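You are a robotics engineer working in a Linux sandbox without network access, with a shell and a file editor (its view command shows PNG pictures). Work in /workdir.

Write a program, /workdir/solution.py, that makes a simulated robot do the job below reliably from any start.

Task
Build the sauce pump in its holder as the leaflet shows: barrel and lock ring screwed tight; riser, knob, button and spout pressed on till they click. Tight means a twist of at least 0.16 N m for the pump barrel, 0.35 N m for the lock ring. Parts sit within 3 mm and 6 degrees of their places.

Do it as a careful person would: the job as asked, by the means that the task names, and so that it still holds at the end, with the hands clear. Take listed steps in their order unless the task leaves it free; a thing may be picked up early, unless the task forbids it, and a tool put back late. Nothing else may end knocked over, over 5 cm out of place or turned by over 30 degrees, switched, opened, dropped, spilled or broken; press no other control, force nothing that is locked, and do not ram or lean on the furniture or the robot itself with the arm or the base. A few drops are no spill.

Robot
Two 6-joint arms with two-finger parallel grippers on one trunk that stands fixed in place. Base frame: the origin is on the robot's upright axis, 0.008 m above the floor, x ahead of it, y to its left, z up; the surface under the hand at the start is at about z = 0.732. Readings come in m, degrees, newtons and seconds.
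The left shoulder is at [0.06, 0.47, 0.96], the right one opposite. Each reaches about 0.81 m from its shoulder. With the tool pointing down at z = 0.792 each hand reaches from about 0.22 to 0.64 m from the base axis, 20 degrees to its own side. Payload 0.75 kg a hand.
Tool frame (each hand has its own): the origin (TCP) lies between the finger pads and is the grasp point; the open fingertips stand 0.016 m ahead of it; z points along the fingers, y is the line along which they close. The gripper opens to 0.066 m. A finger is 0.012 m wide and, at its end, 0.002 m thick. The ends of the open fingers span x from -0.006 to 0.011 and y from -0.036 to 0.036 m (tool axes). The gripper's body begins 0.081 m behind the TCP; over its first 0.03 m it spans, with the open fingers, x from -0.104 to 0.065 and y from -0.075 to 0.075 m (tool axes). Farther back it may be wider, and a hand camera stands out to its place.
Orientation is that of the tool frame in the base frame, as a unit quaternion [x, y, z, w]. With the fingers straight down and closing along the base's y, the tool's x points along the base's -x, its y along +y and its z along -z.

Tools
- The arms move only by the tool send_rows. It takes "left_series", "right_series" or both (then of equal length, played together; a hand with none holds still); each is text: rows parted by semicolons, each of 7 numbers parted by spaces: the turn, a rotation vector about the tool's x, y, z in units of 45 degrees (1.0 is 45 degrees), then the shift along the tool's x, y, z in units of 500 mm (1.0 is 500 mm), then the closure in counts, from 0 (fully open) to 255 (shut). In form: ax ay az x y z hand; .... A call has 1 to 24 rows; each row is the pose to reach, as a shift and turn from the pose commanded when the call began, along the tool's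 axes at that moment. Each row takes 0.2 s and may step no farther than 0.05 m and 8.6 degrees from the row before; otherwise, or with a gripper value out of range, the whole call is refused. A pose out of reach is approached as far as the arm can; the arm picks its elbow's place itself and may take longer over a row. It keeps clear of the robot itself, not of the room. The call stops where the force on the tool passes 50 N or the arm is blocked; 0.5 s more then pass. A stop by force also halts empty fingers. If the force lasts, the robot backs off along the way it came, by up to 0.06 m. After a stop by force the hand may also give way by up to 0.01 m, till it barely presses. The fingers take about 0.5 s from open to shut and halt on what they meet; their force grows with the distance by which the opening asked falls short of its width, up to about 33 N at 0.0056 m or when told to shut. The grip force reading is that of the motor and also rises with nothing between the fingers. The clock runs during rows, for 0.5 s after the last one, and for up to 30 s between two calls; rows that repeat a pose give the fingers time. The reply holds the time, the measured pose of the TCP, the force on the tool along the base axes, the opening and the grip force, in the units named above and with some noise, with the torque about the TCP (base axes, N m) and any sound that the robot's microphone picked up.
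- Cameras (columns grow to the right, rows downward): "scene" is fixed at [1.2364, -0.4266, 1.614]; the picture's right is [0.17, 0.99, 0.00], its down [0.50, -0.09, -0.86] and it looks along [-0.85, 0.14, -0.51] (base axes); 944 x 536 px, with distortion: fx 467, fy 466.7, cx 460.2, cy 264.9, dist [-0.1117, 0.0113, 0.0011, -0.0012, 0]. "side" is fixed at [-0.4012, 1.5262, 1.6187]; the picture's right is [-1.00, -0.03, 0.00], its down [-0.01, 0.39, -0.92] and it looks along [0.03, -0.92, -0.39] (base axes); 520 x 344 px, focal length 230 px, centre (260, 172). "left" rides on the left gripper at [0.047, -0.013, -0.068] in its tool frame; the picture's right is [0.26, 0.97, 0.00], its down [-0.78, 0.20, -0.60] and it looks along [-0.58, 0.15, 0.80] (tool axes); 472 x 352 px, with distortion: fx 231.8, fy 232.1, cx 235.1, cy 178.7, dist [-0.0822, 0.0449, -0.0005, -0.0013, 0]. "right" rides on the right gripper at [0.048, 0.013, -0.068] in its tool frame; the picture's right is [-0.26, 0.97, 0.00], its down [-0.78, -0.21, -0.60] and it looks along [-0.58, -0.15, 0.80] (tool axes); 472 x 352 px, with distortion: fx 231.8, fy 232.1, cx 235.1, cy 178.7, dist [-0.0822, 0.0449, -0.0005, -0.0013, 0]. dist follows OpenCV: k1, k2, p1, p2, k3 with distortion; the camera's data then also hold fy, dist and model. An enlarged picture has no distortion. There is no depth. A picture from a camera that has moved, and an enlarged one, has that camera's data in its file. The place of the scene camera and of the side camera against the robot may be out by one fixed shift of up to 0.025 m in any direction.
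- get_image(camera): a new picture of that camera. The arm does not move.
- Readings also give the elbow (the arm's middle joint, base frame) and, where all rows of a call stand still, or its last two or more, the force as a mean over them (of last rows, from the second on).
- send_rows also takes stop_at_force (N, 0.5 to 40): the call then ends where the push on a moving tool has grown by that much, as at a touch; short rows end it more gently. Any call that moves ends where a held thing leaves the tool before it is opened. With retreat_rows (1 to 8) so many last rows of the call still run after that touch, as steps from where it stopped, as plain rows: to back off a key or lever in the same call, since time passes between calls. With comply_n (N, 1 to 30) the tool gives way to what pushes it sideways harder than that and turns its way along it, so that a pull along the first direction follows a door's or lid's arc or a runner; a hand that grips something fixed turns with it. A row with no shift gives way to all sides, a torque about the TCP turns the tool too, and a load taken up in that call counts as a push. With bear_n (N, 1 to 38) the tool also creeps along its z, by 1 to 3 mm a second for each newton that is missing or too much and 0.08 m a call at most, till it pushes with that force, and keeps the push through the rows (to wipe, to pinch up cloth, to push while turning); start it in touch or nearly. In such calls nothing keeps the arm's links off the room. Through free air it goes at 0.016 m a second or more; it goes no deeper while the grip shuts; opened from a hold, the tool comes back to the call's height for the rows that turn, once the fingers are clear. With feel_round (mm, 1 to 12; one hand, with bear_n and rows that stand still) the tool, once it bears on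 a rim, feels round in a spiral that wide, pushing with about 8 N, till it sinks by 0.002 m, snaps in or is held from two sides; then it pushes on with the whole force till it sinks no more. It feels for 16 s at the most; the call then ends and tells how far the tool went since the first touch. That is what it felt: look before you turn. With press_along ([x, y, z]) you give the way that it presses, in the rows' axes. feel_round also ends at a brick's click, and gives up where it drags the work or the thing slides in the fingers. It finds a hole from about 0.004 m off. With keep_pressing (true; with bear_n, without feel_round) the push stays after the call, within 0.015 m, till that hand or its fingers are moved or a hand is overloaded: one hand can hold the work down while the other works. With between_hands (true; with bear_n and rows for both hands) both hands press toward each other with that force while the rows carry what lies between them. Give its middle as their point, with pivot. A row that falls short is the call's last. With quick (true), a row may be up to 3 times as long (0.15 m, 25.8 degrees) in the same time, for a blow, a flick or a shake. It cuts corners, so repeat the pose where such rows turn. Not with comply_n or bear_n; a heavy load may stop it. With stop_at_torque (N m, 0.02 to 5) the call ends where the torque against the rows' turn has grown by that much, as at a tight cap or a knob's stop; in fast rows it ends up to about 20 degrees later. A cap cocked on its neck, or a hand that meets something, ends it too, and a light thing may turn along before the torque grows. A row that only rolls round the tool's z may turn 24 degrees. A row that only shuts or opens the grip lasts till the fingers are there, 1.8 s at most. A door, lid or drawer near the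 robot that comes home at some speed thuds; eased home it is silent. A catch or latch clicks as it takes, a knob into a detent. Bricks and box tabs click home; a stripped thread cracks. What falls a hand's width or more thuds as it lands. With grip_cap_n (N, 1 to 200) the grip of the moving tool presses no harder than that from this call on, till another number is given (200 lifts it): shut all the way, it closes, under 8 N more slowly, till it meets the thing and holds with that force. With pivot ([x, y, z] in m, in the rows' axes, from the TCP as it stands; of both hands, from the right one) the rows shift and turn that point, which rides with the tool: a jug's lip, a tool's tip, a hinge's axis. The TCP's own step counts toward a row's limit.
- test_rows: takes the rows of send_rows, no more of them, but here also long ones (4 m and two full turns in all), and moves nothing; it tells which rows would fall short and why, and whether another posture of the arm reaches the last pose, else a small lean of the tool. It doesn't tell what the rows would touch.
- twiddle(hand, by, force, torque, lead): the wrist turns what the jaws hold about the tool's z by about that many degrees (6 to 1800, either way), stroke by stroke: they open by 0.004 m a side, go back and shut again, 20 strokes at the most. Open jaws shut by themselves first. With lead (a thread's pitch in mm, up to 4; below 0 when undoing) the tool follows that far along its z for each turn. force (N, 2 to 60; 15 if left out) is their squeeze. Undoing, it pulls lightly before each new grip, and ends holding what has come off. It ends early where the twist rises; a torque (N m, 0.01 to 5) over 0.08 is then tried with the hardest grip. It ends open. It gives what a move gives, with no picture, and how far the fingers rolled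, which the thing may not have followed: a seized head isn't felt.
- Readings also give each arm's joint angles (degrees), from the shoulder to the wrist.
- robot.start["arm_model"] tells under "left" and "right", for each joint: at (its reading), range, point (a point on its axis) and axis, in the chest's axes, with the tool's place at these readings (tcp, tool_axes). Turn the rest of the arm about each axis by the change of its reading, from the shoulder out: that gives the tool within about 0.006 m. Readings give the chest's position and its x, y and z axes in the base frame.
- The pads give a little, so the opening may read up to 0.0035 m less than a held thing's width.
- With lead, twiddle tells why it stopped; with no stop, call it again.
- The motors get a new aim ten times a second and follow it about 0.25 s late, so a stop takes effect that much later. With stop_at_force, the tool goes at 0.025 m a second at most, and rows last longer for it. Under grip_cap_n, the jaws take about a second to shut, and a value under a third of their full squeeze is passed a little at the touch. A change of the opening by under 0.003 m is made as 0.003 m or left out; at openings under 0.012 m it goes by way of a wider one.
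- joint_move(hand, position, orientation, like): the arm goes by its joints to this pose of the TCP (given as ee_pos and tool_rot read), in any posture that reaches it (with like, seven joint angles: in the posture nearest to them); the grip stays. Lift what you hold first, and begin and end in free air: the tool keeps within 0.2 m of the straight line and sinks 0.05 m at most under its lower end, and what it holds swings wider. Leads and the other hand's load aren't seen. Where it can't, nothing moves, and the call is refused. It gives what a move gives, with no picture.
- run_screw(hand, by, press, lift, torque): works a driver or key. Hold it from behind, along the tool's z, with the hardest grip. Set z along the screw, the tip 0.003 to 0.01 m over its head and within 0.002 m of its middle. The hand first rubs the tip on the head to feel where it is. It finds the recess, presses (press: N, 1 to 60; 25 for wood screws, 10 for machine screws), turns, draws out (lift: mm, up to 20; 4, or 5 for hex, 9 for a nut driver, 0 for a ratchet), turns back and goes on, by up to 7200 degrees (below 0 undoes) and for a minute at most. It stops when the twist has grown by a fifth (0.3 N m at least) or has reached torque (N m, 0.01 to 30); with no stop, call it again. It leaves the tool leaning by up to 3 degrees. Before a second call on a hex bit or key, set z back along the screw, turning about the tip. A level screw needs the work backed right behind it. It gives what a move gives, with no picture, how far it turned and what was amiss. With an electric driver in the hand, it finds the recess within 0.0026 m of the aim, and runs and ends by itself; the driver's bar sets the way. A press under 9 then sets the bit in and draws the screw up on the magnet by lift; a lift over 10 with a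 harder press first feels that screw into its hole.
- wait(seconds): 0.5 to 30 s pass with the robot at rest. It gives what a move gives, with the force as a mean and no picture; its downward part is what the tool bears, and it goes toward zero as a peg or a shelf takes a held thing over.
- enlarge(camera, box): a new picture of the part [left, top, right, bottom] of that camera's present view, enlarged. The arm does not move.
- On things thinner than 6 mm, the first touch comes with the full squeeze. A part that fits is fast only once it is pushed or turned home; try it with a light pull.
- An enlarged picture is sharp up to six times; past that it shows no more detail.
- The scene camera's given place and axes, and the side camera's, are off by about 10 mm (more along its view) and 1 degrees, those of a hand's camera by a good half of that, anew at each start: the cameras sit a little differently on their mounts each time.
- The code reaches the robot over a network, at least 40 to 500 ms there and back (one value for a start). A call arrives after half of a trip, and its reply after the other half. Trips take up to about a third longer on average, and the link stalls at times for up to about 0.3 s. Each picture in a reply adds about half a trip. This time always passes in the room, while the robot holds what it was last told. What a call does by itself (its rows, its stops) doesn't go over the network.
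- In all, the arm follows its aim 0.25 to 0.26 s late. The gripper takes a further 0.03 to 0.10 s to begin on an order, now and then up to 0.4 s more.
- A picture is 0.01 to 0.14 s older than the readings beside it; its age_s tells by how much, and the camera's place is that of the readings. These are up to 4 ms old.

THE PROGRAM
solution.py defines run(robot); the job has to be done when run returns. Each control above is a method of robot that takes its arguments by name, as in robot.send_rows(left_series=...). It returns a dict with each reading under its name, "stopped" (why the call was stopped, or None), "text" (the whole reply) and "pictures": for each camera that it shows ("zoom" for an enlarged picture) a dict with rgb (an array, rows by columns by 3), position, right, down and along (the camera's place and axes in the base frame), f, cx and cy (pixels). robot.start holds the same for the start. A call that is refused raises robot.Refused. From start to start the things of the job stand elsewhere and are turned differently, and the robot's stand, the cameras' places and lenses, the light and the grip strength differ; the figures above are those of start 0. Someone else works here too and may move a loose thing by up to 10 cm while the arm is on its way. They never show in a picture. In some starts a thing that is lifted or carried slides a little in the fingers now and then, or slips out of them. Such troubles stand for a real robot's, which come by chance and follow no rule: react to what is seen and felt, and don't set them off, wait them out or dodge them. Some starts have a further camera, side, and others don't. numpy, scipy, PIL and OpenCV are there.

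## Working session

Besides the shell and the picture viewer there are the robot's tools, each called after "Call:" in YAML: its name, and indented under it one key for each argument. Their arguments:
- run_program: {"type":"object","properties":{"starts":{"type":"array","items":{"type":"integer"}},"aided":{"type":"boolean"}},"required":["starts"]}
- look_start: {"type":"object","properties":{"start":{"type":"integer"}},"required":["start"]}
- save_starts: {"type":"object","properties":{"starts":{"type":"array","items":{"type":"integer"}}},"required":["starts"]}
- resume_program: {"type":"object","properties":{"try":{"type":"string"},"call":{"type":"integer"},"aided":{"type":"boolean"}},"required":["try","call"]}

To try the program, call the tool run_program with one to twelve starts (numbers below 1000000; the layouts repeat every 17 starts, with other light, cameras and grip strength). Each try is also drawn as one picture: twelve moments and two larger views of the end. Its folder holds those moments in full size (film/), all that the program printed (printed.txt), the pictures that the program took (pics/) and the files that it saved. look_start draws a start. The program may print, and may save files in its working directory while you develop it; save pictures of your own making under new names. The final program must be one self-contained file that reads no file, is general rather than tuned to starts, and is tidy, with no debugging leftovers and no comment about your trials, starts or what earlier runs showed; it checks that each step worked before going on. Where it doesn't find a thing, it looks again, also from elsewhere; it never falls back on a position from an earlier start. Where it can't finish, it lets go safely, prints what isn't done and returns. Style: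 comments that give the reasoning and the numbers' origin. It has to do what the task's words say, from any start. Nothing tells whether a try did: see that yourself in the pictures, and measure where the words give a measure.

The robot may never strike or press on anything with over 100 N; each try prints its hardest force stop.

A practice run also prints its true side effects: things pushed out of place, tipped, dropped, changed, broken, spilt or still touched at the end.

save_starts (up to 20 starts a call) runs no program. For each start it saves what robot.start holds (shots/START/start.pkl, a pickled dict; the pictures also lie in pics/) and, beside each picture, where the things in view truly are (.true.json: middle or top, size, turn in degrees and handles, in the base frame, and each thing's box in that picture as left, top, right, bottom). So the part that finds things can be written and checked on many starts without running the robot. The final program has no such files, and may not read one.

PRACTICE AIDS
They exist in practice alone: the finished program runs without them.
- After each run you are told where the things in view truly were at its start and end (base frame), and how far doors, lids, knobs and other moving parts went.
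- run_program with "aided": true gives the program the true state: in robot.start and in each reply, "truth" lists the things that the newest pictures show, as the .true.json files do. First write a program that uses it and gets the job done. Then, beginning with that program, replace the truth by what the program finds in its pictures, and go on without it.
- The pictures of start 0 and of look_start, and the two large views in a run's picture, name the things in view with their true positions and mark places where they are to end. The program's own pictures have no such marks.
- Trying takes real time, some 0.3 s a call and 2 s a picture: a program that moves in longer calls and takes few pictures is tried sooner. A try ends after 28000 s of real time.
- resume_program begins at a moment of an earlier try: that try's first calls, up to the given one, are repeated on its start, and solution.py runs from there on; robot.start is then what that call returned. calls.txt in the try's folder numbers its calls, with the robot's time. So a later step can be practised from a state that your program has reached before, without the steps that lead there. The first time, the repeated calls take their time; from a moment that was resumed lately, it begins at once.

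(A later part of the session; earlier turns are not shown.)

```bash
cd /workdir && cat src/b_arm.py
```

```text
# ---------------------------------------------------------------- arms

# Link lengths and joint ranges as in robot.start["arm_model"], whose third joint is a dummy.
JOINTS = [0, 1, 3, 4, 5, 6]
UPPER_ARM = np.array([0.06, 0.0, 0.30])
FOREARM, HAND = 0.30, 0.1997
# The ranges are narrowed to stay clear of the stretched elbow and the straight wrist.
LOWEST = np.radians([-120, -70, 24, -110, 10, -173])
HIGHEST = np.radians([120, 69.7, 165, 110, 122, 173])
FULL_GAP = 0.066
STIFFNESS = np.array([150, 290, 370, 80, 135, 18])  # N m a radian, measured against the fixed holder
EASE = (0.5, 0.33, 0.22, 0.16, 0.12, 0.09, 0.06, 0.03, 0)
HEAVY = 1.3  # kg m: from this moment on the shoulder's motor lifts only slowly, and from about 1.45 not at all


def levers(q):
    """How far out from the shoulder the elbow, the wrist and the TCP are."""
    _, shoulder, elbow, forearm, wrist, _ = np.moveaxis(q, -1, 0)
    out, up = np.sin(shoulder + elbow), np.cos(shoulder + elbow)
    return np.cumsum([UPPER_ARM[0] * np.cos(shoulder) + UPPER_ARM[2] * np.sin(shoulder), FOREARM * out,
                      HAND * (np.cos(wrist) * out + np.sin(wrist) * np.cos(forearm) * up)], axis=0)


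def burden(q, load):
    """The moment on the shoulder, with the arm's own mass lumped at these three points."""
    return np.tensordot([0.8, 1.0, 0.45 + load], levers(q), 1)


def dragged(run):
    """The signed share of its drag that each joint has built up in turning so far one way. A bending elbow takes longest."""
    return np.clip(run / np.radians([0.15, 0.15, 1.5 if run[2] < 0 else 0.3, 0.15, 0.15, 0.15]), -1, 1)


class Arm:
    """One arm. Poses and joints given to it are true ones: its calibration turns them into the motors' terms."""

    def __init__(self, robot, name):
        self.robot, self.name = robot, name
        self.side = 1 if name == "left" else -1
        self.shoulder = np.array([0.06, 0.47 * self.side, 0.96])
        self.gain, self.offset = np.ones(6), np.zeros(6)
        self.closure = self.snaps = self.load = 0
        self.read(robot.start)
        self.aim, self.doubt, self.stickiness = self.motors.copy(), np.full(6, 8.0), np.ones(6)
        self.given_mount = inverse(self.forward(self.motors)) @ given_place(robot.start["pictures"][name])
        self.mount = self.given_mount
        self.lens = robot.start["pictures"][name]

    def chain(self, q):
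        """The tool's pose, and a point on each joint's axis and its direction. The left arm mirrors the right."""
        s = -self.side
        r = rot([0, 0, s * q[0]])
        axes = [s * UP, r[:, 1], r[:, 1]]
        r = r @ rot([0, q[1], 0])
        elbow = self.shoulder + r @ UPPER_ARM
        r = r @ rot([0, q[2] - np.pi / 2, 0])
        wrist = elbow + FOREARM * r[:, 0]
        axes.append(s * r[:, 0])
        r = r @ rot([s * q[3], 0, 0])
        axes.append(r[:, 1])
        r = r @ rot([0, q[4], 0])
        axes.append(s * r[:, 0])
        r = r @ rot([s * q[5], 0, 0])
        tool = pose(np.column_stack([-r[:, 2], r[:, 1], r[:, 0]]), wrist + HAND * r[:, 0])
        return tool, np.array([self.shoulder, self.shoulder, elbow, wrist, wrist, wrist]), np.array(axes)

    def forward(self, q):
        return self.chain(q)[0]

    def solve(self, tools):
        """Joints (elbow up, wrist bent down) for one pose or a stack of them, and whether the arm can take them."""
        tools = np.asarray(tools)
        reach = tools[..., :3, 3] - HAND * tools[..., :3, 2] - self.shoulder
        heading = np.arctan2(reach[..., 1], reach[..., 0])
        out, span = np.hypot(reach[..., 0], reach[..., 1]), np.linalg.norm(reach, axis=-1)
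        upper, crank = length(UPPER_ARM), np.arctan2(UPPER_ARM[0], UPPER_ARM[2])
        bend = np.arccos(np.clip((span ** 2 - upper ** 2 - FOREARM ** 2) / (2 * upper * FOREARM), -1, 1))
        rise = np.arctan2(FOREARM * np.sin(bend), upper + FOREARM * np.cos(bend))
        q1, q2 = np.arctan2(out, reach[..., 2]) - rise - crank, bend + crank
        pitch = q1 + q2 - np.pi / 2
        along = np.stack([np.cos(heading) * np.cos(pitch), np.sin(heading) * np.cos(pitch), -np.sin(pitch)], -1)
        across = np.stack([-np.sin(heading), np.cos(heading), 0 * heading], -1)
        normal = np.cross(along, across)
        x, y, z = (tools[..., :3, k] for k in range(3))
        q3 = np.arctan2((z * across).sum(-1), -(z * normal).sum(-1))
        q4 = np.arccos(np.clip((z * along).sum(-1), -1, 1))
        q5 = np.arctan2((y * along).sum(-1), -(x * along).sum(-1))
        s = -self.side
        q = np.stack([s * heading, q1, q2, s * q3, q4, s * q5], -1)
        return q, self.clear_of_body(tools) & (self.overshoot(q) < 0)

    def clear_of_body(self, tools):
        """The robot keeps the hands this far from the platform that it stands on, and from the shoulder's post."""
        x, y, z = np.moveaxis(tools[..., :3, :3] @ HAND_CORNERS.T + tools[..., :3, 3:], -2, 0)
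        return (((x > 0.21) | (z > 0.845)) & (np.hypot(x - self.shoulder[0], y - self.shoulder[1]) > 0.1)).all(-1)

    def overshoot(self, q):
        """How far a posture lies beyond the joints' ranges."""
        return np.maximum(self.actual(LOWEST) - q, q - self.actual(HIGHEST)).max(-1)

    def reaches(self, tools):
        return bool(np.all(self.solve(tools)[1]))

    def postures(self, tools):
        """Joints for poses that were planned to be in range, and may since have shifted a little."""
        q = self.solve(tools)[0]
        if np.any(self.overshoot(q) > np.radians(5)):
            raise Trouble("the arm does not reach there")
        return q

    def inward(self, point):
        return unit((self.shoulder - point) * [1, 1, 0])

    def actual(self, motors):
        return motors * self.gain + self.offset

    def as_read(self, q):
        return (np.asarray(q) - self.offset) / self.gain

    @property
    def q(self):
        return self.actual(self.motors)

    @property
    def tool(self):
        return self.forward(self.q)

    def read(self, reply):
        """Take in a reply. The joints read to 0.1 degrees only, so the TCP's place (0.1 mm) sharpens them."""
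        self.reply = reply
        coarse = np.radians(np.array(reply[self.name + "_joint angles"])[JOINTS])
        tool, points, axes = self.chain(coarse)
        lever = np.cross(axes, tool[:3, 3] - points).T
        miss = np.array(reply[self.name + "_ee_pos"]) - tool[:3, 3]
        self.motors = coarse + lever.T @ np.linalg.solve(lever @ lever.T + 0.02 * np.eye(3), miss)
        self.gap = reply[self.name + "_finger_gap"]
        self.force = np.array(reply[self.name + "_ft_force"])
        self.moment = np.array(reply[self.name + "_moment"])
        self.snaps += any(sound in str(reply.get("heard")) for sound in ("snap", "click"))

    def friction(self, q):
        """How far each joint sags beyond its aim, and how far friction makes it drag behind.

        Measured on both arms. The shoulder's figures grow with the wrist's distance and with the load.
        """
        reach = levers(q) @ [0, 1, 1.05 * self.load]
        return (np.radians([0, 2.4 * reach + 0.13, 0.4 + 0.55 * self.load, 0, 0, 0]),
                np.radians([0.16, 1.2 * reach + 0.52, 0.35, 0.17, 0.2, 0.2]) * self.stickiness)

    def steps(self, start, end):
        """Aims from start to end, halved until each is within what a row may step."""
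        shift, turn = distance(self.forward(start), self.forward(end))
        if shift < 0.048 and turn < 8.3:
            return [end]
        return self.steps(start, (start + end) / 2) + self.steps((start + end) / 2, end)

    def send(self, aims):
        """Play aims as rows."""
        rows = [row for start, end in zip([self.aim, *aims], aims) for row in self.steps(start, end)]
        for first in range(0, len(rows), 24):
            origin, text = inverse(self.forward(self.aim)), []
            for aim in rows[first:first + 24]:
                step = origin @ self.forward(aim)
                numbers = np.r_[np.degrees(rotvec(step[:3, :3])) / 45, step[:3, 3] / 0.5]
                text.append(" ".join(f"{n:.5f}" for n in numbers) + f" {self.closure}")
            self.aim = aim
            self.read(self.robot.send_rows(**{self.name + "_series": ";".join(text)}))
            if self.reply["stopped"]:
                self.aim, self.doubt = self.motors.copy(), np.full(6, 8.0)
                if "left the tool" in self.reply["stopped"]:
                    raise Lost("it slipped out of the fingers")
                raise Trouble("the arm met something")
            if "out of reach" in self.reply["text"]:
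                self.aim, self.doubt = self.motors - self.friction(self.motors)[0], np.full(6, 8.0)
                raise Trouble("the arm does not reach there")

    def lead(self, path):
        """Aims that take the joints through postures against their friction, and how far each last turns one way."""
        aims, last, run = [], self.motors, np.zeros(6)
        for q in self.as_read(path):
            sag, drag = self.friction(q)
            step = np.where(np.abs(q - last) > np.radians(0.03), q - last, 0)
            last, run = last + step, np.where(step * run < 0, 0, run) + step
            aims.append(q - sag + drag * dragged(run))
        return aims, run

    def paced(self, path):
        """The path in steps that the shoulder keeps up with; if it falls far behind, the robot stops as if blocked."""
        result = [self.q]
        for q in path:
            pace = np.radians(max(18 * (HEAVY - burden(q, self.load)), 0.35))
            result.extend(np.linspace(result[-1], q, int(max(result[-1][1] - q[1], 0) / pace) + 2)[1:])
        return result[1:]

    def follow(self, path, ease=False):
        """Go through postures in free air."""
        path = self.paced(path)
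        aims, run = self.lead(path)
        step = path[-1] - (path[-2] if len(path) > 1 else self.q)
        # Ending in tiny steps halves the scatter. After a fast end the wrist needs a little longer to arrive.
        tail = EASE if ease else [0] * int(min(1 + np.degrees(np.abs(step).max()) / 2, 3))
        self.send(aims[:-1] + [aims[-1] - share * step for share in tail])
        self.learn(dragged(run), np.abs(np.degrees(run)) > ([0.6, 0.04, 0.04, 0.6, 0.6, 0.6] if ease else 0.6))

    def bear(self, tools, force, point=(0, 0, 0)):
        """Go through poses in touch with the work, pushing a point of the tool down.

        Each joint is wound up by its own share of the load. Aiming lower instead would also push the work sideways.
        """
        path = self.postures(tools)
        aims = self.lead(path)[0]
        for aim, q in zip(aims, path):
            tool, joints, axes = self.chain(q)
            torques = -force * np.cross(axes, apply(tool, point) - joints)[:, 2]
            if force:
                sag, drag = self.friction(q)
                aim[1] = self.as_read(q)[1] - sag[1] + drag[1]
            aim += torques / STIFFNESS
        self.send(aims)

    def learn(self, ways, moved):
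        """Correct the aim and the friction: a joint that was just moved one way trails by exactly its drag."""
        sag, drag = self.friction(self.motors)
        lead = self.motors - sag - self.aim
        miss = np.where(moved, lead + ways * drag, lead - np.clip(lead, -drag, drag))
        gain = self.doubt / (self.doubt + 1)
        self.aim = self.aim + gain * miss
        self.stickiness = np.clip(self.stickiness * (1 - 0.15 * (1 - gain) * moved * ways * miss / drag), 0.5, 1.6)
        self.doubt = np.where(moved, self.doubt * (1 - gain) + 0.25, self.doubt)

    def line(self, start, goal, step=0.03):
        shift, turn = distance(start, goal)
        count = int(max(shift / step, turn / 7)) + 1
        return self.postures([between(start, goal, (k + 1) / count) for k in range(count)])

    def arc(self, start, goal, step=0.04):
        """Postures from start to goal with all joints turning evenly, which never leaves their ranges."""
        coarse = [self.forward(start + (goal - start) * k / 8) for k in range(9)]
        shift, turn = np.max([distance(a, b) for a, b in zip(coarse, coarse[1:])], axis=0) * 8
        count = int(max(shift / step, turn / 7.5)) + 1
        return np.array([start + (goal - start) * (k + 1) / count for k in range(count)])

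    def move(self, goal, step=0.03):
        self.follow(self.line(self.tool, goal, step))

    def settle(self, goal, way, tolerance, point=(0, 0, 0), tries=5):
        """Come to a pose along a way, and come again while a point of the tool misses by more than tolerance.

        Each move lands about a millimetre off by chance, and a small correction would not overcome the friction.
        """
        path = self.line(self.tool, goal, 5 * MM)
        for _ in range(tries):
            self.follow(path, True)
            miss = apply(self.tool, point) - apply(goal, point)
            log("  settle", miss / MM)
            if length(miss - 0.5 * (miss @ way) * way) < tolerance:
                return
            if length(miss) > 8 * MM and self.force[2] > 12:
                break
            path, tolerance = self.solve([shifted(goal, -back * MM * way) for back in (12, 12, 7, 3, 0)])[0], 1.15 * tolerance
        if length(miss) > 8 * MM:
            raise Trouble("the hand does not get there")

    def want_gap(self, gap):
        self.closure = int(round(255 * (1 - np.clip(gap / FULL_GAP, 0, 1))))

    def set_gap(self, gap):
        self.want_gap(gap)
        self.send([self.aim])

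    def picture(self):
        return View(self.robot.get_image(camera=self.name)["pictures"][self.name], self)

    def close_up(self, points, margin=1.15):
        """An enlarged picture that just holds these points, or a plain one if they are spread widely."""
        plain = View(self.lens, self, self.motors)
        pixels, size = plain.project(points), np.array(plain.rgb.shape[1::-1])
        low, high = np.clip(pixels.min(0), 0, size), np.clip(pixels.max(0), 0, size)
        half = size / 2 * max(margin * np.max((high - low) / size), 1 / 6)
        if half[0] > 0.42 * size[0]:
            return self.picture()
        middle = np.clip((low + high) / 2, half, size - half)
        box = [int(round(n)) for n in np.r_[middle - half, middle + half]]
        return View(self.robot.enlarge(camera=self.name, box=box)["pictures"]["zoom"], self)
```

```bash
cd /workdir && cat src/l_plan.py
```

```text
# ---------------------------------------------------------------- planning holds
# A part may have to change hands, or to be stood up, on its way to the pump. It is then put down on a free spot of
# the table and taken anew. The cheapest chain of such holds is found by a search.

PAD_X, TIP_Z = 2.5 * MM, 16 * MM  # the middle of a pad's width, and the fingertips, in tool axes
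EYE = np.array([47, 13, -68]) * MM  # a hand's camera, likewise
OPENING = 12 * MM  # how much wider than a part the fingers go round it
GRAZE = -1.5 * MM  # as a last resort the fingers may brush a neighbour by this much
STOPOVER = 3  # the cost of putting a part down on its way; a hand that leans by 35 degrees costs 1
SPINS = range(0, 360, 15)


class Pinch:
    """Where the fingers take a part: a point between them, its width there and how far the tips reach beyond it.

    They close across the z of axes, at any of the spins about it.
    """

    def __init__(self, point, width, bite, cost=0.0, spins=SPINS, axes=np.eye(3)):
        self.frame, self.width, self.bite = pose(axes, np.array(point) * MM), width * MM, bite * MM
        self.cost, self.spins = cost, spins


PINCHES = {
    BLOCK: [Pinch((0, 0, 26), 55.8, 9, 0, (0, 180)), Pinch((0, 0, 17), 55.8, 9, 1, (0, 180))],
    BALL: [Pinch((0, 0, 8), 16, 6), Pinch((0, 0, 8), 16, 3.5, 1.5)],
    BARREL: [Pinch((0, 0, 81), 53.4, 10), Pinch((0, 0, 46), 43, 10, 0.3), Pinch((0, 0, 46), 43, 5, 1.5)],
    RISER: [Pinch((0, 0, 101), 17.8, 7.5), Pinch((0, 0, 52), 23.8, 9, 0.3), Pinch((0, 0, 52), 23.8, 4, 1.3)],
    SPRING: [Pinch((0, 0, 37), 34, 8), Pinch((0, 0, 22), 34, 8, 1), Pinch((0, 0, 41), 34, 2, 4)],
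    PISTON: [Pinch((0, 0, 86), 9, 12), Pinch((0, 0, 45), 9, 5, 1)],
    GUIDE: [Pinch((0, 0, 20), 22, 5), Pinch((0, 0, 21), 22, 4, 0.3), Pinch((0, 0, 21.5), 22, 3, 0.7),
            Pinch((0, 0, 12), 41.8, 6, 1.5)],
    LID: [Pinch((22 + 73.3 * np.cos(a), 73.3 * np.sin(a), 10), 2.9, 6.5, 0, (np.degrees(a) + 90, np.degrees(a) - 90))
          for a in np.radians(SPINS)],
    LOCK_RING: [Pinch((0, 0, 11), 56.4, 6), Pinch((0, 0, 11), 56.4, 1, 2), Pinch((0, 0, 11), 56.4, -4, 6)],
    RING: [Pinch((0, 0, 6), 24, 4), Pinch((0, 0, 7.5), 24, 3, 0.7)],
    KNOB: [Pinch((0, 0, 19), 42, 9), Pinch((0, 0, 18.5), 42, 3, 2)],
    BUTTON: [Pinch((0, 0, 10.5), 25.8, 4), Pinch((0, 0, 11.5), 25.8, 2.5, 0.7)],
    SPOUT: [Pinch((0, 0, 19), 26.8, 9), Pinch((0, 0, 9), 26.8, 4.5, 0.7),
            Pinch((29, 0, 26.9), 8.8, 5, 1.5, range(0, 360, 20), rot_y(90))]}


@cache
def symmetries(kind, step):
    """Turns that leave a part as it is, so many degrees apart."""
    pitches = range(-60, 61, 10) if kind.symmetry == "ball" else [0]
    return np.array([turned(np.eye(4), rot_z(spin) @ rot_y(pitch), kind.shape.middle)
                     for spin in range(0, 360, 360 if kind.symmetry == "none" else step) for pitch in pitches])


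@cache
def grips(kind):
    """Poses of the tool in a part's frame, less those that symmetry gives, each with its width and cost."""
    found = []
    for pinch in PINCHES[kind]:
        for spin in pinch.spins if kind.symmetry == "none" else [0]:
            for pitch in range(0, 360, {"ball": 360, "none": 10}.get(kind.symmetry, 5)):
                tool = pinch.frame @ tool_pose((0, 0, 0), spin, pitch) @ pose(position=[-PAD_X, 0, pinch.bite - TIP_Z])
                points = apply(inverse(tool), kind.shape.skin)
                shut, body = hand_clearance(points, pinch.width)
                wide = hand_clearance(points, min(pinch.width + OPENING, FULL_GAP))[0]
                if shut > -0.6 * MM and wide > 0.5 * MM and body > 10 * MM:
                    # What hangs behind the fingers cannot be measured well.
                    hidden = np.any([shape.hides(apply(inverse(place), points), apply(inverse(place), EYE))
                                     for shape, place in fingers_at(np.eye(4), pinch.width)], axis=0).mean()
                    found.append((tool, pinch.width, pinch.cost + 2 * ramp(hidden, 0.42, 0.5)))
    return [np.array(column) for column in zip(*found)]


class Stop:
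    """A pose that a part is taken or let go in, coming down from lift above, and the stop that it then settles in."""

    def __init__(self, place, cost=0.0, lift=0.025, opening=OPENING, rest=None):
        self.place, self.cost, self.lift, self.opening, self.rest = place, cost, lift, opening, rest or self


# An arm's tool on a part at a stop. grip is the number of the entry of grips().
Hold = namedtuple("Hold", "cost stop arm grip tool width gap")


def holds_at(bench, kind, stop, tools, widths, arms, step=SPINS.step):
    """The holds that the arms reach on a part there. Upright hands with level fingers cost the least."""
    tools = stop.place @ symmetries(kind, step)[:, None] @ tools
    numbers = np.broadcast_to(np.arange(len(widths)), tools.shape[:2])
    lean, skew = np.degrees(np.arccos(-tools[..., 2, 2].clip(-1, 1))), np.degrees(np.arcsin(tools[..., 2, 1].clip(-1, 1)))
    keep = (lean < 66) & (np.abs(skew) < 50)
    tools, numbers, cost = tools[keep], numbers[keep], (lean[keep] / 35) ** 2 + np.abs(skew[keep] / 12) ** 1.5
    gaps = np.minimum(widths + stop.opening, FULL_GAP)
    tips = (tools[:, 2, :3] @ finger_corners(0).T).min(-1) - np.abs(tools[:, 2, 1]) * gaps[numbers] / 2
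    body = (tools[:, 2, :3] @ HAND_BODY.points.T).min(-1) - 8 * MM
    room = np.minimum(tips, body) + tools[:, 2, 3] - min(bench.table, apply(stop.place, kind.shape.points)[:, 2].min())
    # A part held far from its centre of mass swings round between the pads.
    lever = np.cross(apply(stop.place, kind.bulk.centre) - tools[:, :3, 3] - 8 * MM * tools[:, :3, 2], tools[:, :3, 1])[:, 2]
    cost += stop.cost + 3 * ramp(room, 1.5 * MM, -2 * MM) ** 2 + (lever / (28 * MM)) ** 2
    tools, numbers, cost = (column[room > -2 * MM] for column in (tools, numbers, cost))
    lifted = tools.copy()
    lifted[:, 2, 3] += stop.lift
    found = []
    for arm in arms:
        q, fine = arm.solve(np.array([tools, lifted, drawn_back(tools, 0.04)]))
        total = cost + strain(q).max(0) + 6 * ramp(burden(q[0], kind.bulk.mass), HEAVY - 0.05, HEAVY + 0.15) ** 2
        found += [Hold(total[k], stop, arm, numbers[k], tools[k], widths[numbers[k]], gaps[numbers[k]])
                  for k in np.nonzero(fine.all(0))[0]]
    return found


def picks(bench, thing):
    """The holds on a part where it lies. In a tight spot the fingers may open less widely."""
    return [hold for stop in (Stop(thing.place), Stop(thing.place, 1.5, opening=OPENING / 2))
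            for hold in holds_at(bench, thing.kind, stop, *grips(thing.kind)[:2], bench.arms, 5)]


def puts(bench, stop):
    """The holds that bring the held part to a stop."""
    return holds_at(bench, bench.held.kind, stop, inverse(bench.grip)[None], np.array([bench.width]), [bench.working])


def elbow_room(points, tool, width, wide):
    """The least distance of these points from the hand, shut there and open on its way in and out."""
    local, room = apply(inverse(tool), points), 1
    local = local[(local[:, 2] < 0.03) & np.all(np.abs(local[:, :2]) < np.where(local[:, 2:] < -0.05, 0.14, 0.07), axis=1)]
    for shift, gap in ((0, wide), (0, width), (0.015 * UP, wide), (0.04 * UP, wide), (-0.03 * tool[2, :3], width)):
        if room < GRAZE or not len(local):
            break
        fingers, body = hand_clearance(local + shift, gap)
        room = min(room, fingers, body - 8 * MM)
    return room


def crowding(points, hold):
    """A cost for things near a hold."""
    room = elbow_room(points, hold.tool, hold.width, hold.gap)
    return 2 * ramp(room, 8 * MM, 0) ** 2 + 12 * ramp(room, 0.3 * MM, GRAZE) if room > GRAZE else np.inf


def free_stops(bench, thing):
    """Stops on free spots of the table, well within reach and away from the holder."""
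    cell, stops = 5 * MM, []
    spots = np.stack(np.meshgrid(np.arange(0.18, 0.72, cell), np.arange(-0.52, 0.52, cell)), -1)
    room = cKDTree(np.vstack([bench.obstacles(thing)[:, :2], *bench.shunned])).query(spots)[0]
    # The pump's lid will overhang the holder, and bar the way to what lies behind it.
    beside = spots - next(other for other in bench.things if other.kind is HOLDER).middle[:2]
    room = np.min([room, bench.margin(spots) - 0.01, np.hypot(beside[..., 0].clip(max=0), beside[..., 1]) - 0.11], axis=0)
    # One spot in each strip of the table, so that each arm has some, and some serve both.
    strips = np.digitize(spots[..., 1], [-0.22, -0.1, 0, 0.1, 0.22])
    handy = np.all(np.abs(spots - [0.445, 0]) < [0.175, 0.42], axis=-1)
    for rest in thing.kind.rests:
        plain = thing.kind.symmetry != "none" and abs(rest[2, 2]) > 0.99
        leanings, turns = thing.kind.leanings(rest), [pose(rot_z(yaw)) for yaw in range(0, 360, 45)]
        if plain:
            leanings, turns = [turn @ leaning for leaning in leanings[:1] for turn in turns], turns[:1]
        opening = 2 * OPENING if plain and thing.kind in (BARREL, RISER) else OPENING  # so as not to catch the collar
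        for turn in turns:
            footprint = cv2.convexHull((apply(turn @ rest, thing.shape.points)[:, :2] / cell + 20.5).astype(np.int32))
            spare = cv2.erode(room, cv2.fillConvexPoly(np.zeros((41, 41), np.uint8), footprint, 1))
            merit = np.where(handy & (spare > 15 * MM), np.minimum(spare, 0.06) - np.abs(spots - [0.38, 0]) @ [0.1, 0.05], -1)
            for strip in np.unique(strips[merit > -1]):
                k = np.unravel_index(np.where(strips == strip, merit, -1).argmax(), merit.shape)
                # What lies on its side may roll.
                cost = STOPOVER + 2 * ramp(spare[k], 0.06, 0) + 1.5 * (rest[2, 2] < 0.99)
                spot = shifted(turn, [*spots[k], bench.table])
                settled = Stop(spot @ rest, cost, opening=opening)
                stops += [settled] + [Stop(spot @ leaning, cost + 1, rest=settled) for leaning in leanings]
    return stops


def cheapest_chain(bench, thing, goal, stopovers, aside):
    """An A* search from the part as it is to the goal; with aside, by way of a stopover. Returns cost and first hold.

    Nodes are stops, and pairs of an arm and a grip. Holds are tested for crowding only once they are the cheapest.
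    """
    kind, points = thing.kind, bench.obstacles(thing)
    tools, widths, costs = grips(kind)
    queue, order, links, done = [], itertools.count(), {}, set()
    for stop in [goal, *stopovers]:
        for hold in holds_at(bench, kind, stop, tools, widths, bench.arms):
            links.setdefault(stop, []).append(hold)
            for early in (False,) if stop is goal else (False, True):
                links.setdefault((hold.arm, hold.grip, early), []).append(hold)
    last_leg = min([hold.cost for hold in links.get(goal, ())], default=0)

    @cache
    def near(x, y):
        return points[np.linalg.norm(points[:, :2] - [x, y], axis=1) < 0.18 + 2 * (points[:, 2] - bench.table)]

    def offer(cost, node, first, untested):
        if node not in done and cost < np.inf:
            heappush(queue, (cost + last_leg * (node is not goal), next(order), cost, node, first, untested))

    if bench.held:
        for stop in stopovers if aside else [goal, *stopovers]:
            for hold in puts(bench, stop):
                offer(hold.cost, stop.rest, hold, hold)
    else:
        for hold in picks(bench, thing):
            offer(hold.cost + costs[hold.grip], (hold.arm, hold.grip, aside), hold, hold)
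    while queue:
        cost, node, first, untested = heappop(queue)[2:]
        if node in done:
            continue
        if untested:
            offer(cost + crowding(near(*untested.tool[:2, 3].round(1)), untested), node, first, None)
        elif node is goal:
            return cost, first
        else:
            done.add(node)
            for hold in links.get(node, ()):
                if node is hold.stop:
                    offer(cost + hold.cost - node.cost + costs[hold.grip], (hold.arm, hold.grip, False), first, hold)
                else:
                    offer(cost + hold.cost, hold.stop.rest, first, hold)
    return np.inf, None


def next_hold(bench, thing, goal, aside):
    """Where to take a part next, or to put it if it is held, on its way to the goal."""
    cost, first = cheapest_chain(bench, thing, goal, [], aside)
    if cost > STOPOVER + 1.5:
        last_resort = [Stop(bench.origin, 5 * STOPOVER, opening=OPENING / 2)] if bench.held else []
        cost, first = cheapest_chain(bench, thing, goal, free_stops(bench, thing) + last_resort, aside)
    log("plan", thing.kind.name, round(cost, 1))
    if first is None:
        raise Barred(f"the hands find no way to bring the {thing.kind.name} there")
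    return first
```

```bash
cd /workdir && cat src/m_handle.py
```

```text
# ---------------------------------------------------------------- handling parts

SHUT = 0.5 * MM  # what the gap reads at the most with nothing between the pads
PLAY = (4, 0.8, 4, 2, 9, 2)  # a held part gives way along the pads, and turns about the line between them


def fit_in_hand(bench, grips, spread):
    """The likeliest grip near these in the held part's newest picture, and the share of the part's lines that are met."""
    thing, view = bench.held, bench.held.views[-1]
    shape, view = (SPRING_ENVELOPE, outlined(view, thing.middle)) if thing.kind is SPRING else (thing.shape, view)
    places = [place for grip in grips for place in thing.kind.rolls(view.tool @ grip, 36 if len(grips) == 1 else 0)]
    place, share = likeliest(shape, places, [view], spread, view.tool, bench.hiders(thing))
    return share, inverse(view.tool) @ thing.kind.like(place, view.tool @ bench.grip)


def slips(bench):
    """The grips that the held part may have swung and slid to without leaving the pads."""
    down = unit(-bench.working.tool[2, :3] * [1, 0, 1])
    pads = np.array([[PAD_X, bench.working.gap / 2, z] for z in np.linspace(-TIP_Z, TIP_Z, 5)])
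    grips = [turned(shifted(bench.grip, slide * MM * down), rot_y(swing), pads[3])
             for slide in (0, 12, 24, -12) for swing in sorted(range(-60, 61, 15), key=abs)]
    return [grip for grip in grips if bench.held.shape.depth(apply(inverse(grip), pads)).min() < 6 * MM] or grips[:1]


def measure_grip(bench):
    """See how the held part lies in the fingers, where it may have slid or swung round."""
    def close_look(grip):
        thing.place, thing.views = arm.tool @ grip, []
        bench.snap(arm, thing)
        near, wider = (fit_in_hand(bench, [grip], spread) for spread in ((1.2, 0.8, 1.2, 1.5, 2.5, 1.5), PLAY))
        return wider if wider[0] > near[0] + 0.03 else near

    arm, thing = bench.working, bench.held
    if arm.gap < SHUT:
        raise Lost("it is no longer in the fingers")
    share, grip = close_look(bench.grip)
    # Some of a long part's lines are met however it lies, so only a match as good as at the pick proves its pose.
    if share < max(FOUND, 0.9 * thing.clarity * (thing.kind is not SPRING)):
        bench.snap(arm, thing, 30 * MM)
        other = fit_in_hand(bench, slips(bench), PLAY)[1]
        log(" wide", round(share, 2), round(thing.kind.apart(other, grip) / MM, 1))
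        if thing.kind.apart(other, grip) > 3 * MM:
            its_share, other = close_look(other)
            share, grip = (its_share, other) if its_share > share + 0.03 else (share, grip)
    log(" in hand", round(share, 2), fmt(grip @ inverse(bench.grip)), arm.gap, true(thing.kind.name), apply(arm.tool @ grip, thing.shape.middle).round(3).tolist())
    if share > 0.7 * FOUND:
        bench.grip = grip
    elif not holds(arm, bench.width):
        raise Lost("it is no longer in the fingers")
    thing.place = arm.tool @ bench.grip


def has_shifted(bench):
    """Measure the grip again, and tell whether it has changed by more than the measurement's scatter."""
    before = bench.grip
    measure_grip(bench)
    return bench.held.kind.apart(before, bench.grip) > 3 * MM


def check_grip(bench):
    """Look whether a rim has pushed the held part round. The old grip is kept, so that the hand backs straight out."""
    before = bench.grip
    changed, bench.grip = has_shifted(bench), before
    if changed:
        raise Trouble("it has shifted in the fingers")


def holds(arm, width):
    """Whether the fingers have shut on something of this width. The pads give by up to 3.5 mm."""
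    return max(width - 4.5 * MM, SHUT) < arm.gap < width + 1.5 * MM


def take(bench, thing, hold, lift):
    """Pick a part up, unless a last look shows that it lies too far off for this hold."""
    arm, planned = hold.arm, thing.place
    bench.travel(arm, arm.postures(drawn_back(hold.tool, 40 * MM)), hold.gap)
    bench.snap(arm, thing)
    thing.clarity = bench.measure(thing, (3, 3, 0.8, 1, 1, 3), 1)
    log(" hover", round(thing.clarity, 2), fmt(inverse(planned) @ thing.place))
    if thing.clarity < FOUND:
        raise Lost("it is no longer there")
    if thing.kind.apart(planned, thing.place) > 5 * MM:
        return
    tool = thing.place @ inverse(planned) @ hold.tool
    arm.settle(tool, tool[:3, 2], 1.6 * MM)
    # The closing fingers centre the part between them.
    grip = shifted(inverse(arm.tool) @ thing.place, [0, -(inverse(arm.tool) @ tool)[1, 3], 0])
    arm.set_gap(0)
    log(" gap", arm.gap, round(hold.width, 4))
    if not holds(arm, hold.width):
        raise Lost("the fingers missed it")
    bench.held, bench.grip, bench.width, bench.origin = thing, grip, hold.width, thing.place
    arm.load, start = thing.kind.bulk.mass, arm.tool
    # What is too heavy to lift so far out is drawn nearer first.
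    for pull in (0, 0.03, 0.06, 0.09):
        arm.move(shifted(start, lift * UP + pull * arm.inward(start[:3, 3])), 10 * MM)
        if arm.tool[2, 3] - start[2, 3] > 0.4 * lift or burden(arm.q, arm.load) < HEAVY:
            break
    measure_grip(bench)


def height_over(bench, place):
    return (bench.working.tool @ bench.grip)[2, 3] - place[2, 3]


def steer(bench, place, poses, force=0):
    """Take the held part through poses over a place, pressing it down. Returns the height that it gets to."""
    bench.working.bear(poses @ inverse(bench.grip), force, bench.grip[:3, 3])
    trace(bench, place)
    # The valve block tips out of its holder if the pump is pushed aside.
    if length((bench.working.tool @ bench.grip - place)[:2, 3]) > 6 * MM:
        raise Trouble("it is pushed aside")
    return height_over(bench, place)


def glide(bench, place, heights, force=0):
    return steer(bench, place, [shifted(place, height * UP) for height in heights], force)


def sink(bench, place, lowest):
    """Lower the held part over a place until it rests, or is down to lowest. Returns its height.

    The arm gives by 1 mm for 2 N, so a step of 4 mm that is blocked presses lightly and shows as a lag.
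    Sticking joints also lag for a step or two, but then hardly any force is read.
    """
    height, stalls = height_over(bench, place), 0
    while height > lowest and stalls < (2 if bench.working.force[2] > 4 else 4):
        step = 2 * MM if stalls else min(4 * MM, height - lowest + 2 * MM)
        before, height = height, glide(bench, place, height - step * np.array([0.4, 0.7, 0.85, 0.94, 0.98, 1]), 2 * stalls)
        stalls = stalls + 1 if before - height < 0.8 * MM else 0
    trace()
    return height


def sunflower(k):
    """Points that cover a disc evenly, from its middle outward."""
    return rot_z(137.5 * k) @ [0.5 * MM * np.sqrt(k), 0, 0]


def rock(bench, place, home):
    """Walk a part down a rod that it grips, by rocking it. Under a plain push the soft arm would lunge as it frees.

    Where it stalls above the height home it is pressed harder, and a little aside in case it rests on a rim.
    """
    height, force, stalls = height_over(bench, place), 6, 0
    axis = bench.working.inward(place[:3, 3])
    while height > 1.5 * MM and force < 24:
        here = shifted(place, height * UP + sunflower(2 * stalls))
        poses = [turned(here, rot(axis * np.radians(tilt)), apply(here, bench.held.shape.middle))
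                 for tilt in (-4, 0, 4, 0) * 4 + (0,)]
        before, height = height, steer(bench, place, poses, force)
        force, stalls = (force + 2, stalls + 1) if before - height < 0.8 * MM else (max(force - 1, 5), 0)
        if before - height > 6 * MM or stalls > 1 and height < home:
            break
    trace()
    if force >= 24:
        raise Trouble("it sticks on the rod")


def peck(bench, place, rim):
    """Find the opening for a part that rests on a rim at this height. Returns the place where it went in.

    It is lifted and set down on point after point: sliding it would drag the loose parts along.
    """
    arm, bias, depth = bench.working, np.zeros(3), 3.5 * MM
    for count, offset in enumerate(map(sunflower, range(18))):
        if count % 5 == 3:
            check_grip(bench)
        spot = shifted(place, offset - bias)
        if glide(bench, spot, rim + np.r_[MM * np.array([4, 6, 6, 4, 2.5, 1.5, 0.7]), np.linspace(0, -depth, 6)]) < rim - 1.5 * MM:
            trace()
            return spot
        bias[:2] += 0.35 * ((arm.tool @ bench.grip)[:3, 3] - place[:3, 3] - offset)[:2]
        # It is to be set down with 3 to 7 N.
        depth = np.clip(depth + 0.7 * MM * np.sign(arm.force[2].clip(3, 7) - arm.force[2]), 3.5 * MM, 7 * MM)
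    trace()
    raise Trouble("it does not go in")


def feed(bench, place, lowest, home, rubbing):
    """Lower the held part into a place, past all rims. Returns the line it took.

    Below the height rubbing it grips the rod. It is in once it rests below the height home.
    """
    spot = place
    for _ in range(10):
        height = sink(bench, spot, lowest)
        if height < rubbing:
            rock(bench, place, home)
        if height < home:
            return spot
        if height >= rubbing:
            spot = peck(bench, place, height)
    raise Trouble("it does not go in")


def stir(bench, place):
    """Swivel the lid on the barrel. Its small hole may hang on the riser's shoulder unfelt, as it tips in the fingers."""
    for height in (4 * MM, 1 * MM):
        steer(bench, place, [shifted(place, height * UP) @ pose(rot_z(2.5 * np.sin(phase)), [1.2 * MM * np.cos(phase), 0, 0])
                             for phase in np.radians(range(0, 720, 36))] + [shifted(place, height * UP)] * 2)
    sink(bench, place, -1 * MM)


def back_off(arm, points):
    """Draw the hand back along its fingers until they are well clear of these points, as far as the arm can."""
    goal = None
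    for by in np.arange(20, 91, 10) * MM:
        if not arm.reaches(drawn_back(arm.tool, by)):
            break
        goal = drawn_back(arm.tool, by)
        if by > 35 * MM and hand_clearance(apply(inverse(goal), points), arm.gap)[0] > 15 * MM:
            break
    if goal is not None:
        arm.move(goal, 8 * MM)


def let_go(bench, opening):
    arm, thing = bench.working, bench.held
    arm.load = 0
    arm.bear([arm.tool] * 2, 0)
    thing.place, thing.views, bench.held = arm.tool @ bench.grip, [], None
    arm.set_gap(bench.width + opening)
    back_off(arm, thing.skin)


def hover(bench, place, height):
    """Carry the held part to this height over a place. Returns False if it has slid so that the hold is no good."""
    arm = bench.working
    bench.travel(arm, arm.postures(shifted(place, height * UP) @ inverse(bench.grip)))
    return not has_shifted(bench)


def put_down(bench, hold):
    """Put the held part on the table, unless it has slid so that the hold is no good. Returns whether it did."""
    thing, place = bench.held, hold.tool @ bench.grip
    if hover(bench, place, hold.stop.lift):
        if sink(bench, place, -3 * MM) > 6 * MM:
            bench.working.move(shifted(bench.working.tool, 20 * MM * UP), 10 * MM)
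            bench.shunned.append(place[:2, 3])
            raise Trouble("it does not come down to the table")
        let_go(bench, hold.stop.opening)
        thing.place = thing.kind.like(hold.stop.rest.place)
    return not bench.held


def bring(bench, thing, goal, aside=False):
    """Get a part to hover over the goal, by way of stopovers if need be, and return its pose at the goal.

    With aside, get it only to a stopover.
    """
    for _ in range(12):
        hold = next_hold(bench, thing, goal, aside)
        log("hold", hold.arm.name, "lean", round(angle_between(hold.tool[:3, 2], -UP)), hold.tool[:3, 3], "pick" if not bench.held else "goal" if hold.stop is goal else "put", np.degrees(hold.arm.solve(hold.tool)[0]).round())
        if not bench.held:
            # What is stuck part way into the pump has to be lifted straight out.
            offset = goal.place[:3, 3] + goal.lift * UP - thing.place[:3, 3]
            take(bench, thing, hold, max(30 * MM, offset[2] * (length(offset[:2]) < 10 * MM)))
        elif hold.stop is goal:
            place = hold.tool @ bench.grip
            if hover(bench, place, goal.lift):
                return place
        elif put_down(bench, hold) and aside:
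            return thing.place
    raise Trouble("it keeps shifting")


def free_hand(bench):
    """Open the fingers a little and draw them back from whatever they are at."""
    arm, bench.held = bench.working, None
    arm.load = 0
    arm.bear([arm.tool] * 2, 0)
    if arm.closure == 255:
        arm.set_gap(arm.gap + OPENING)
    back_off(arm, bench.obstacles())
```

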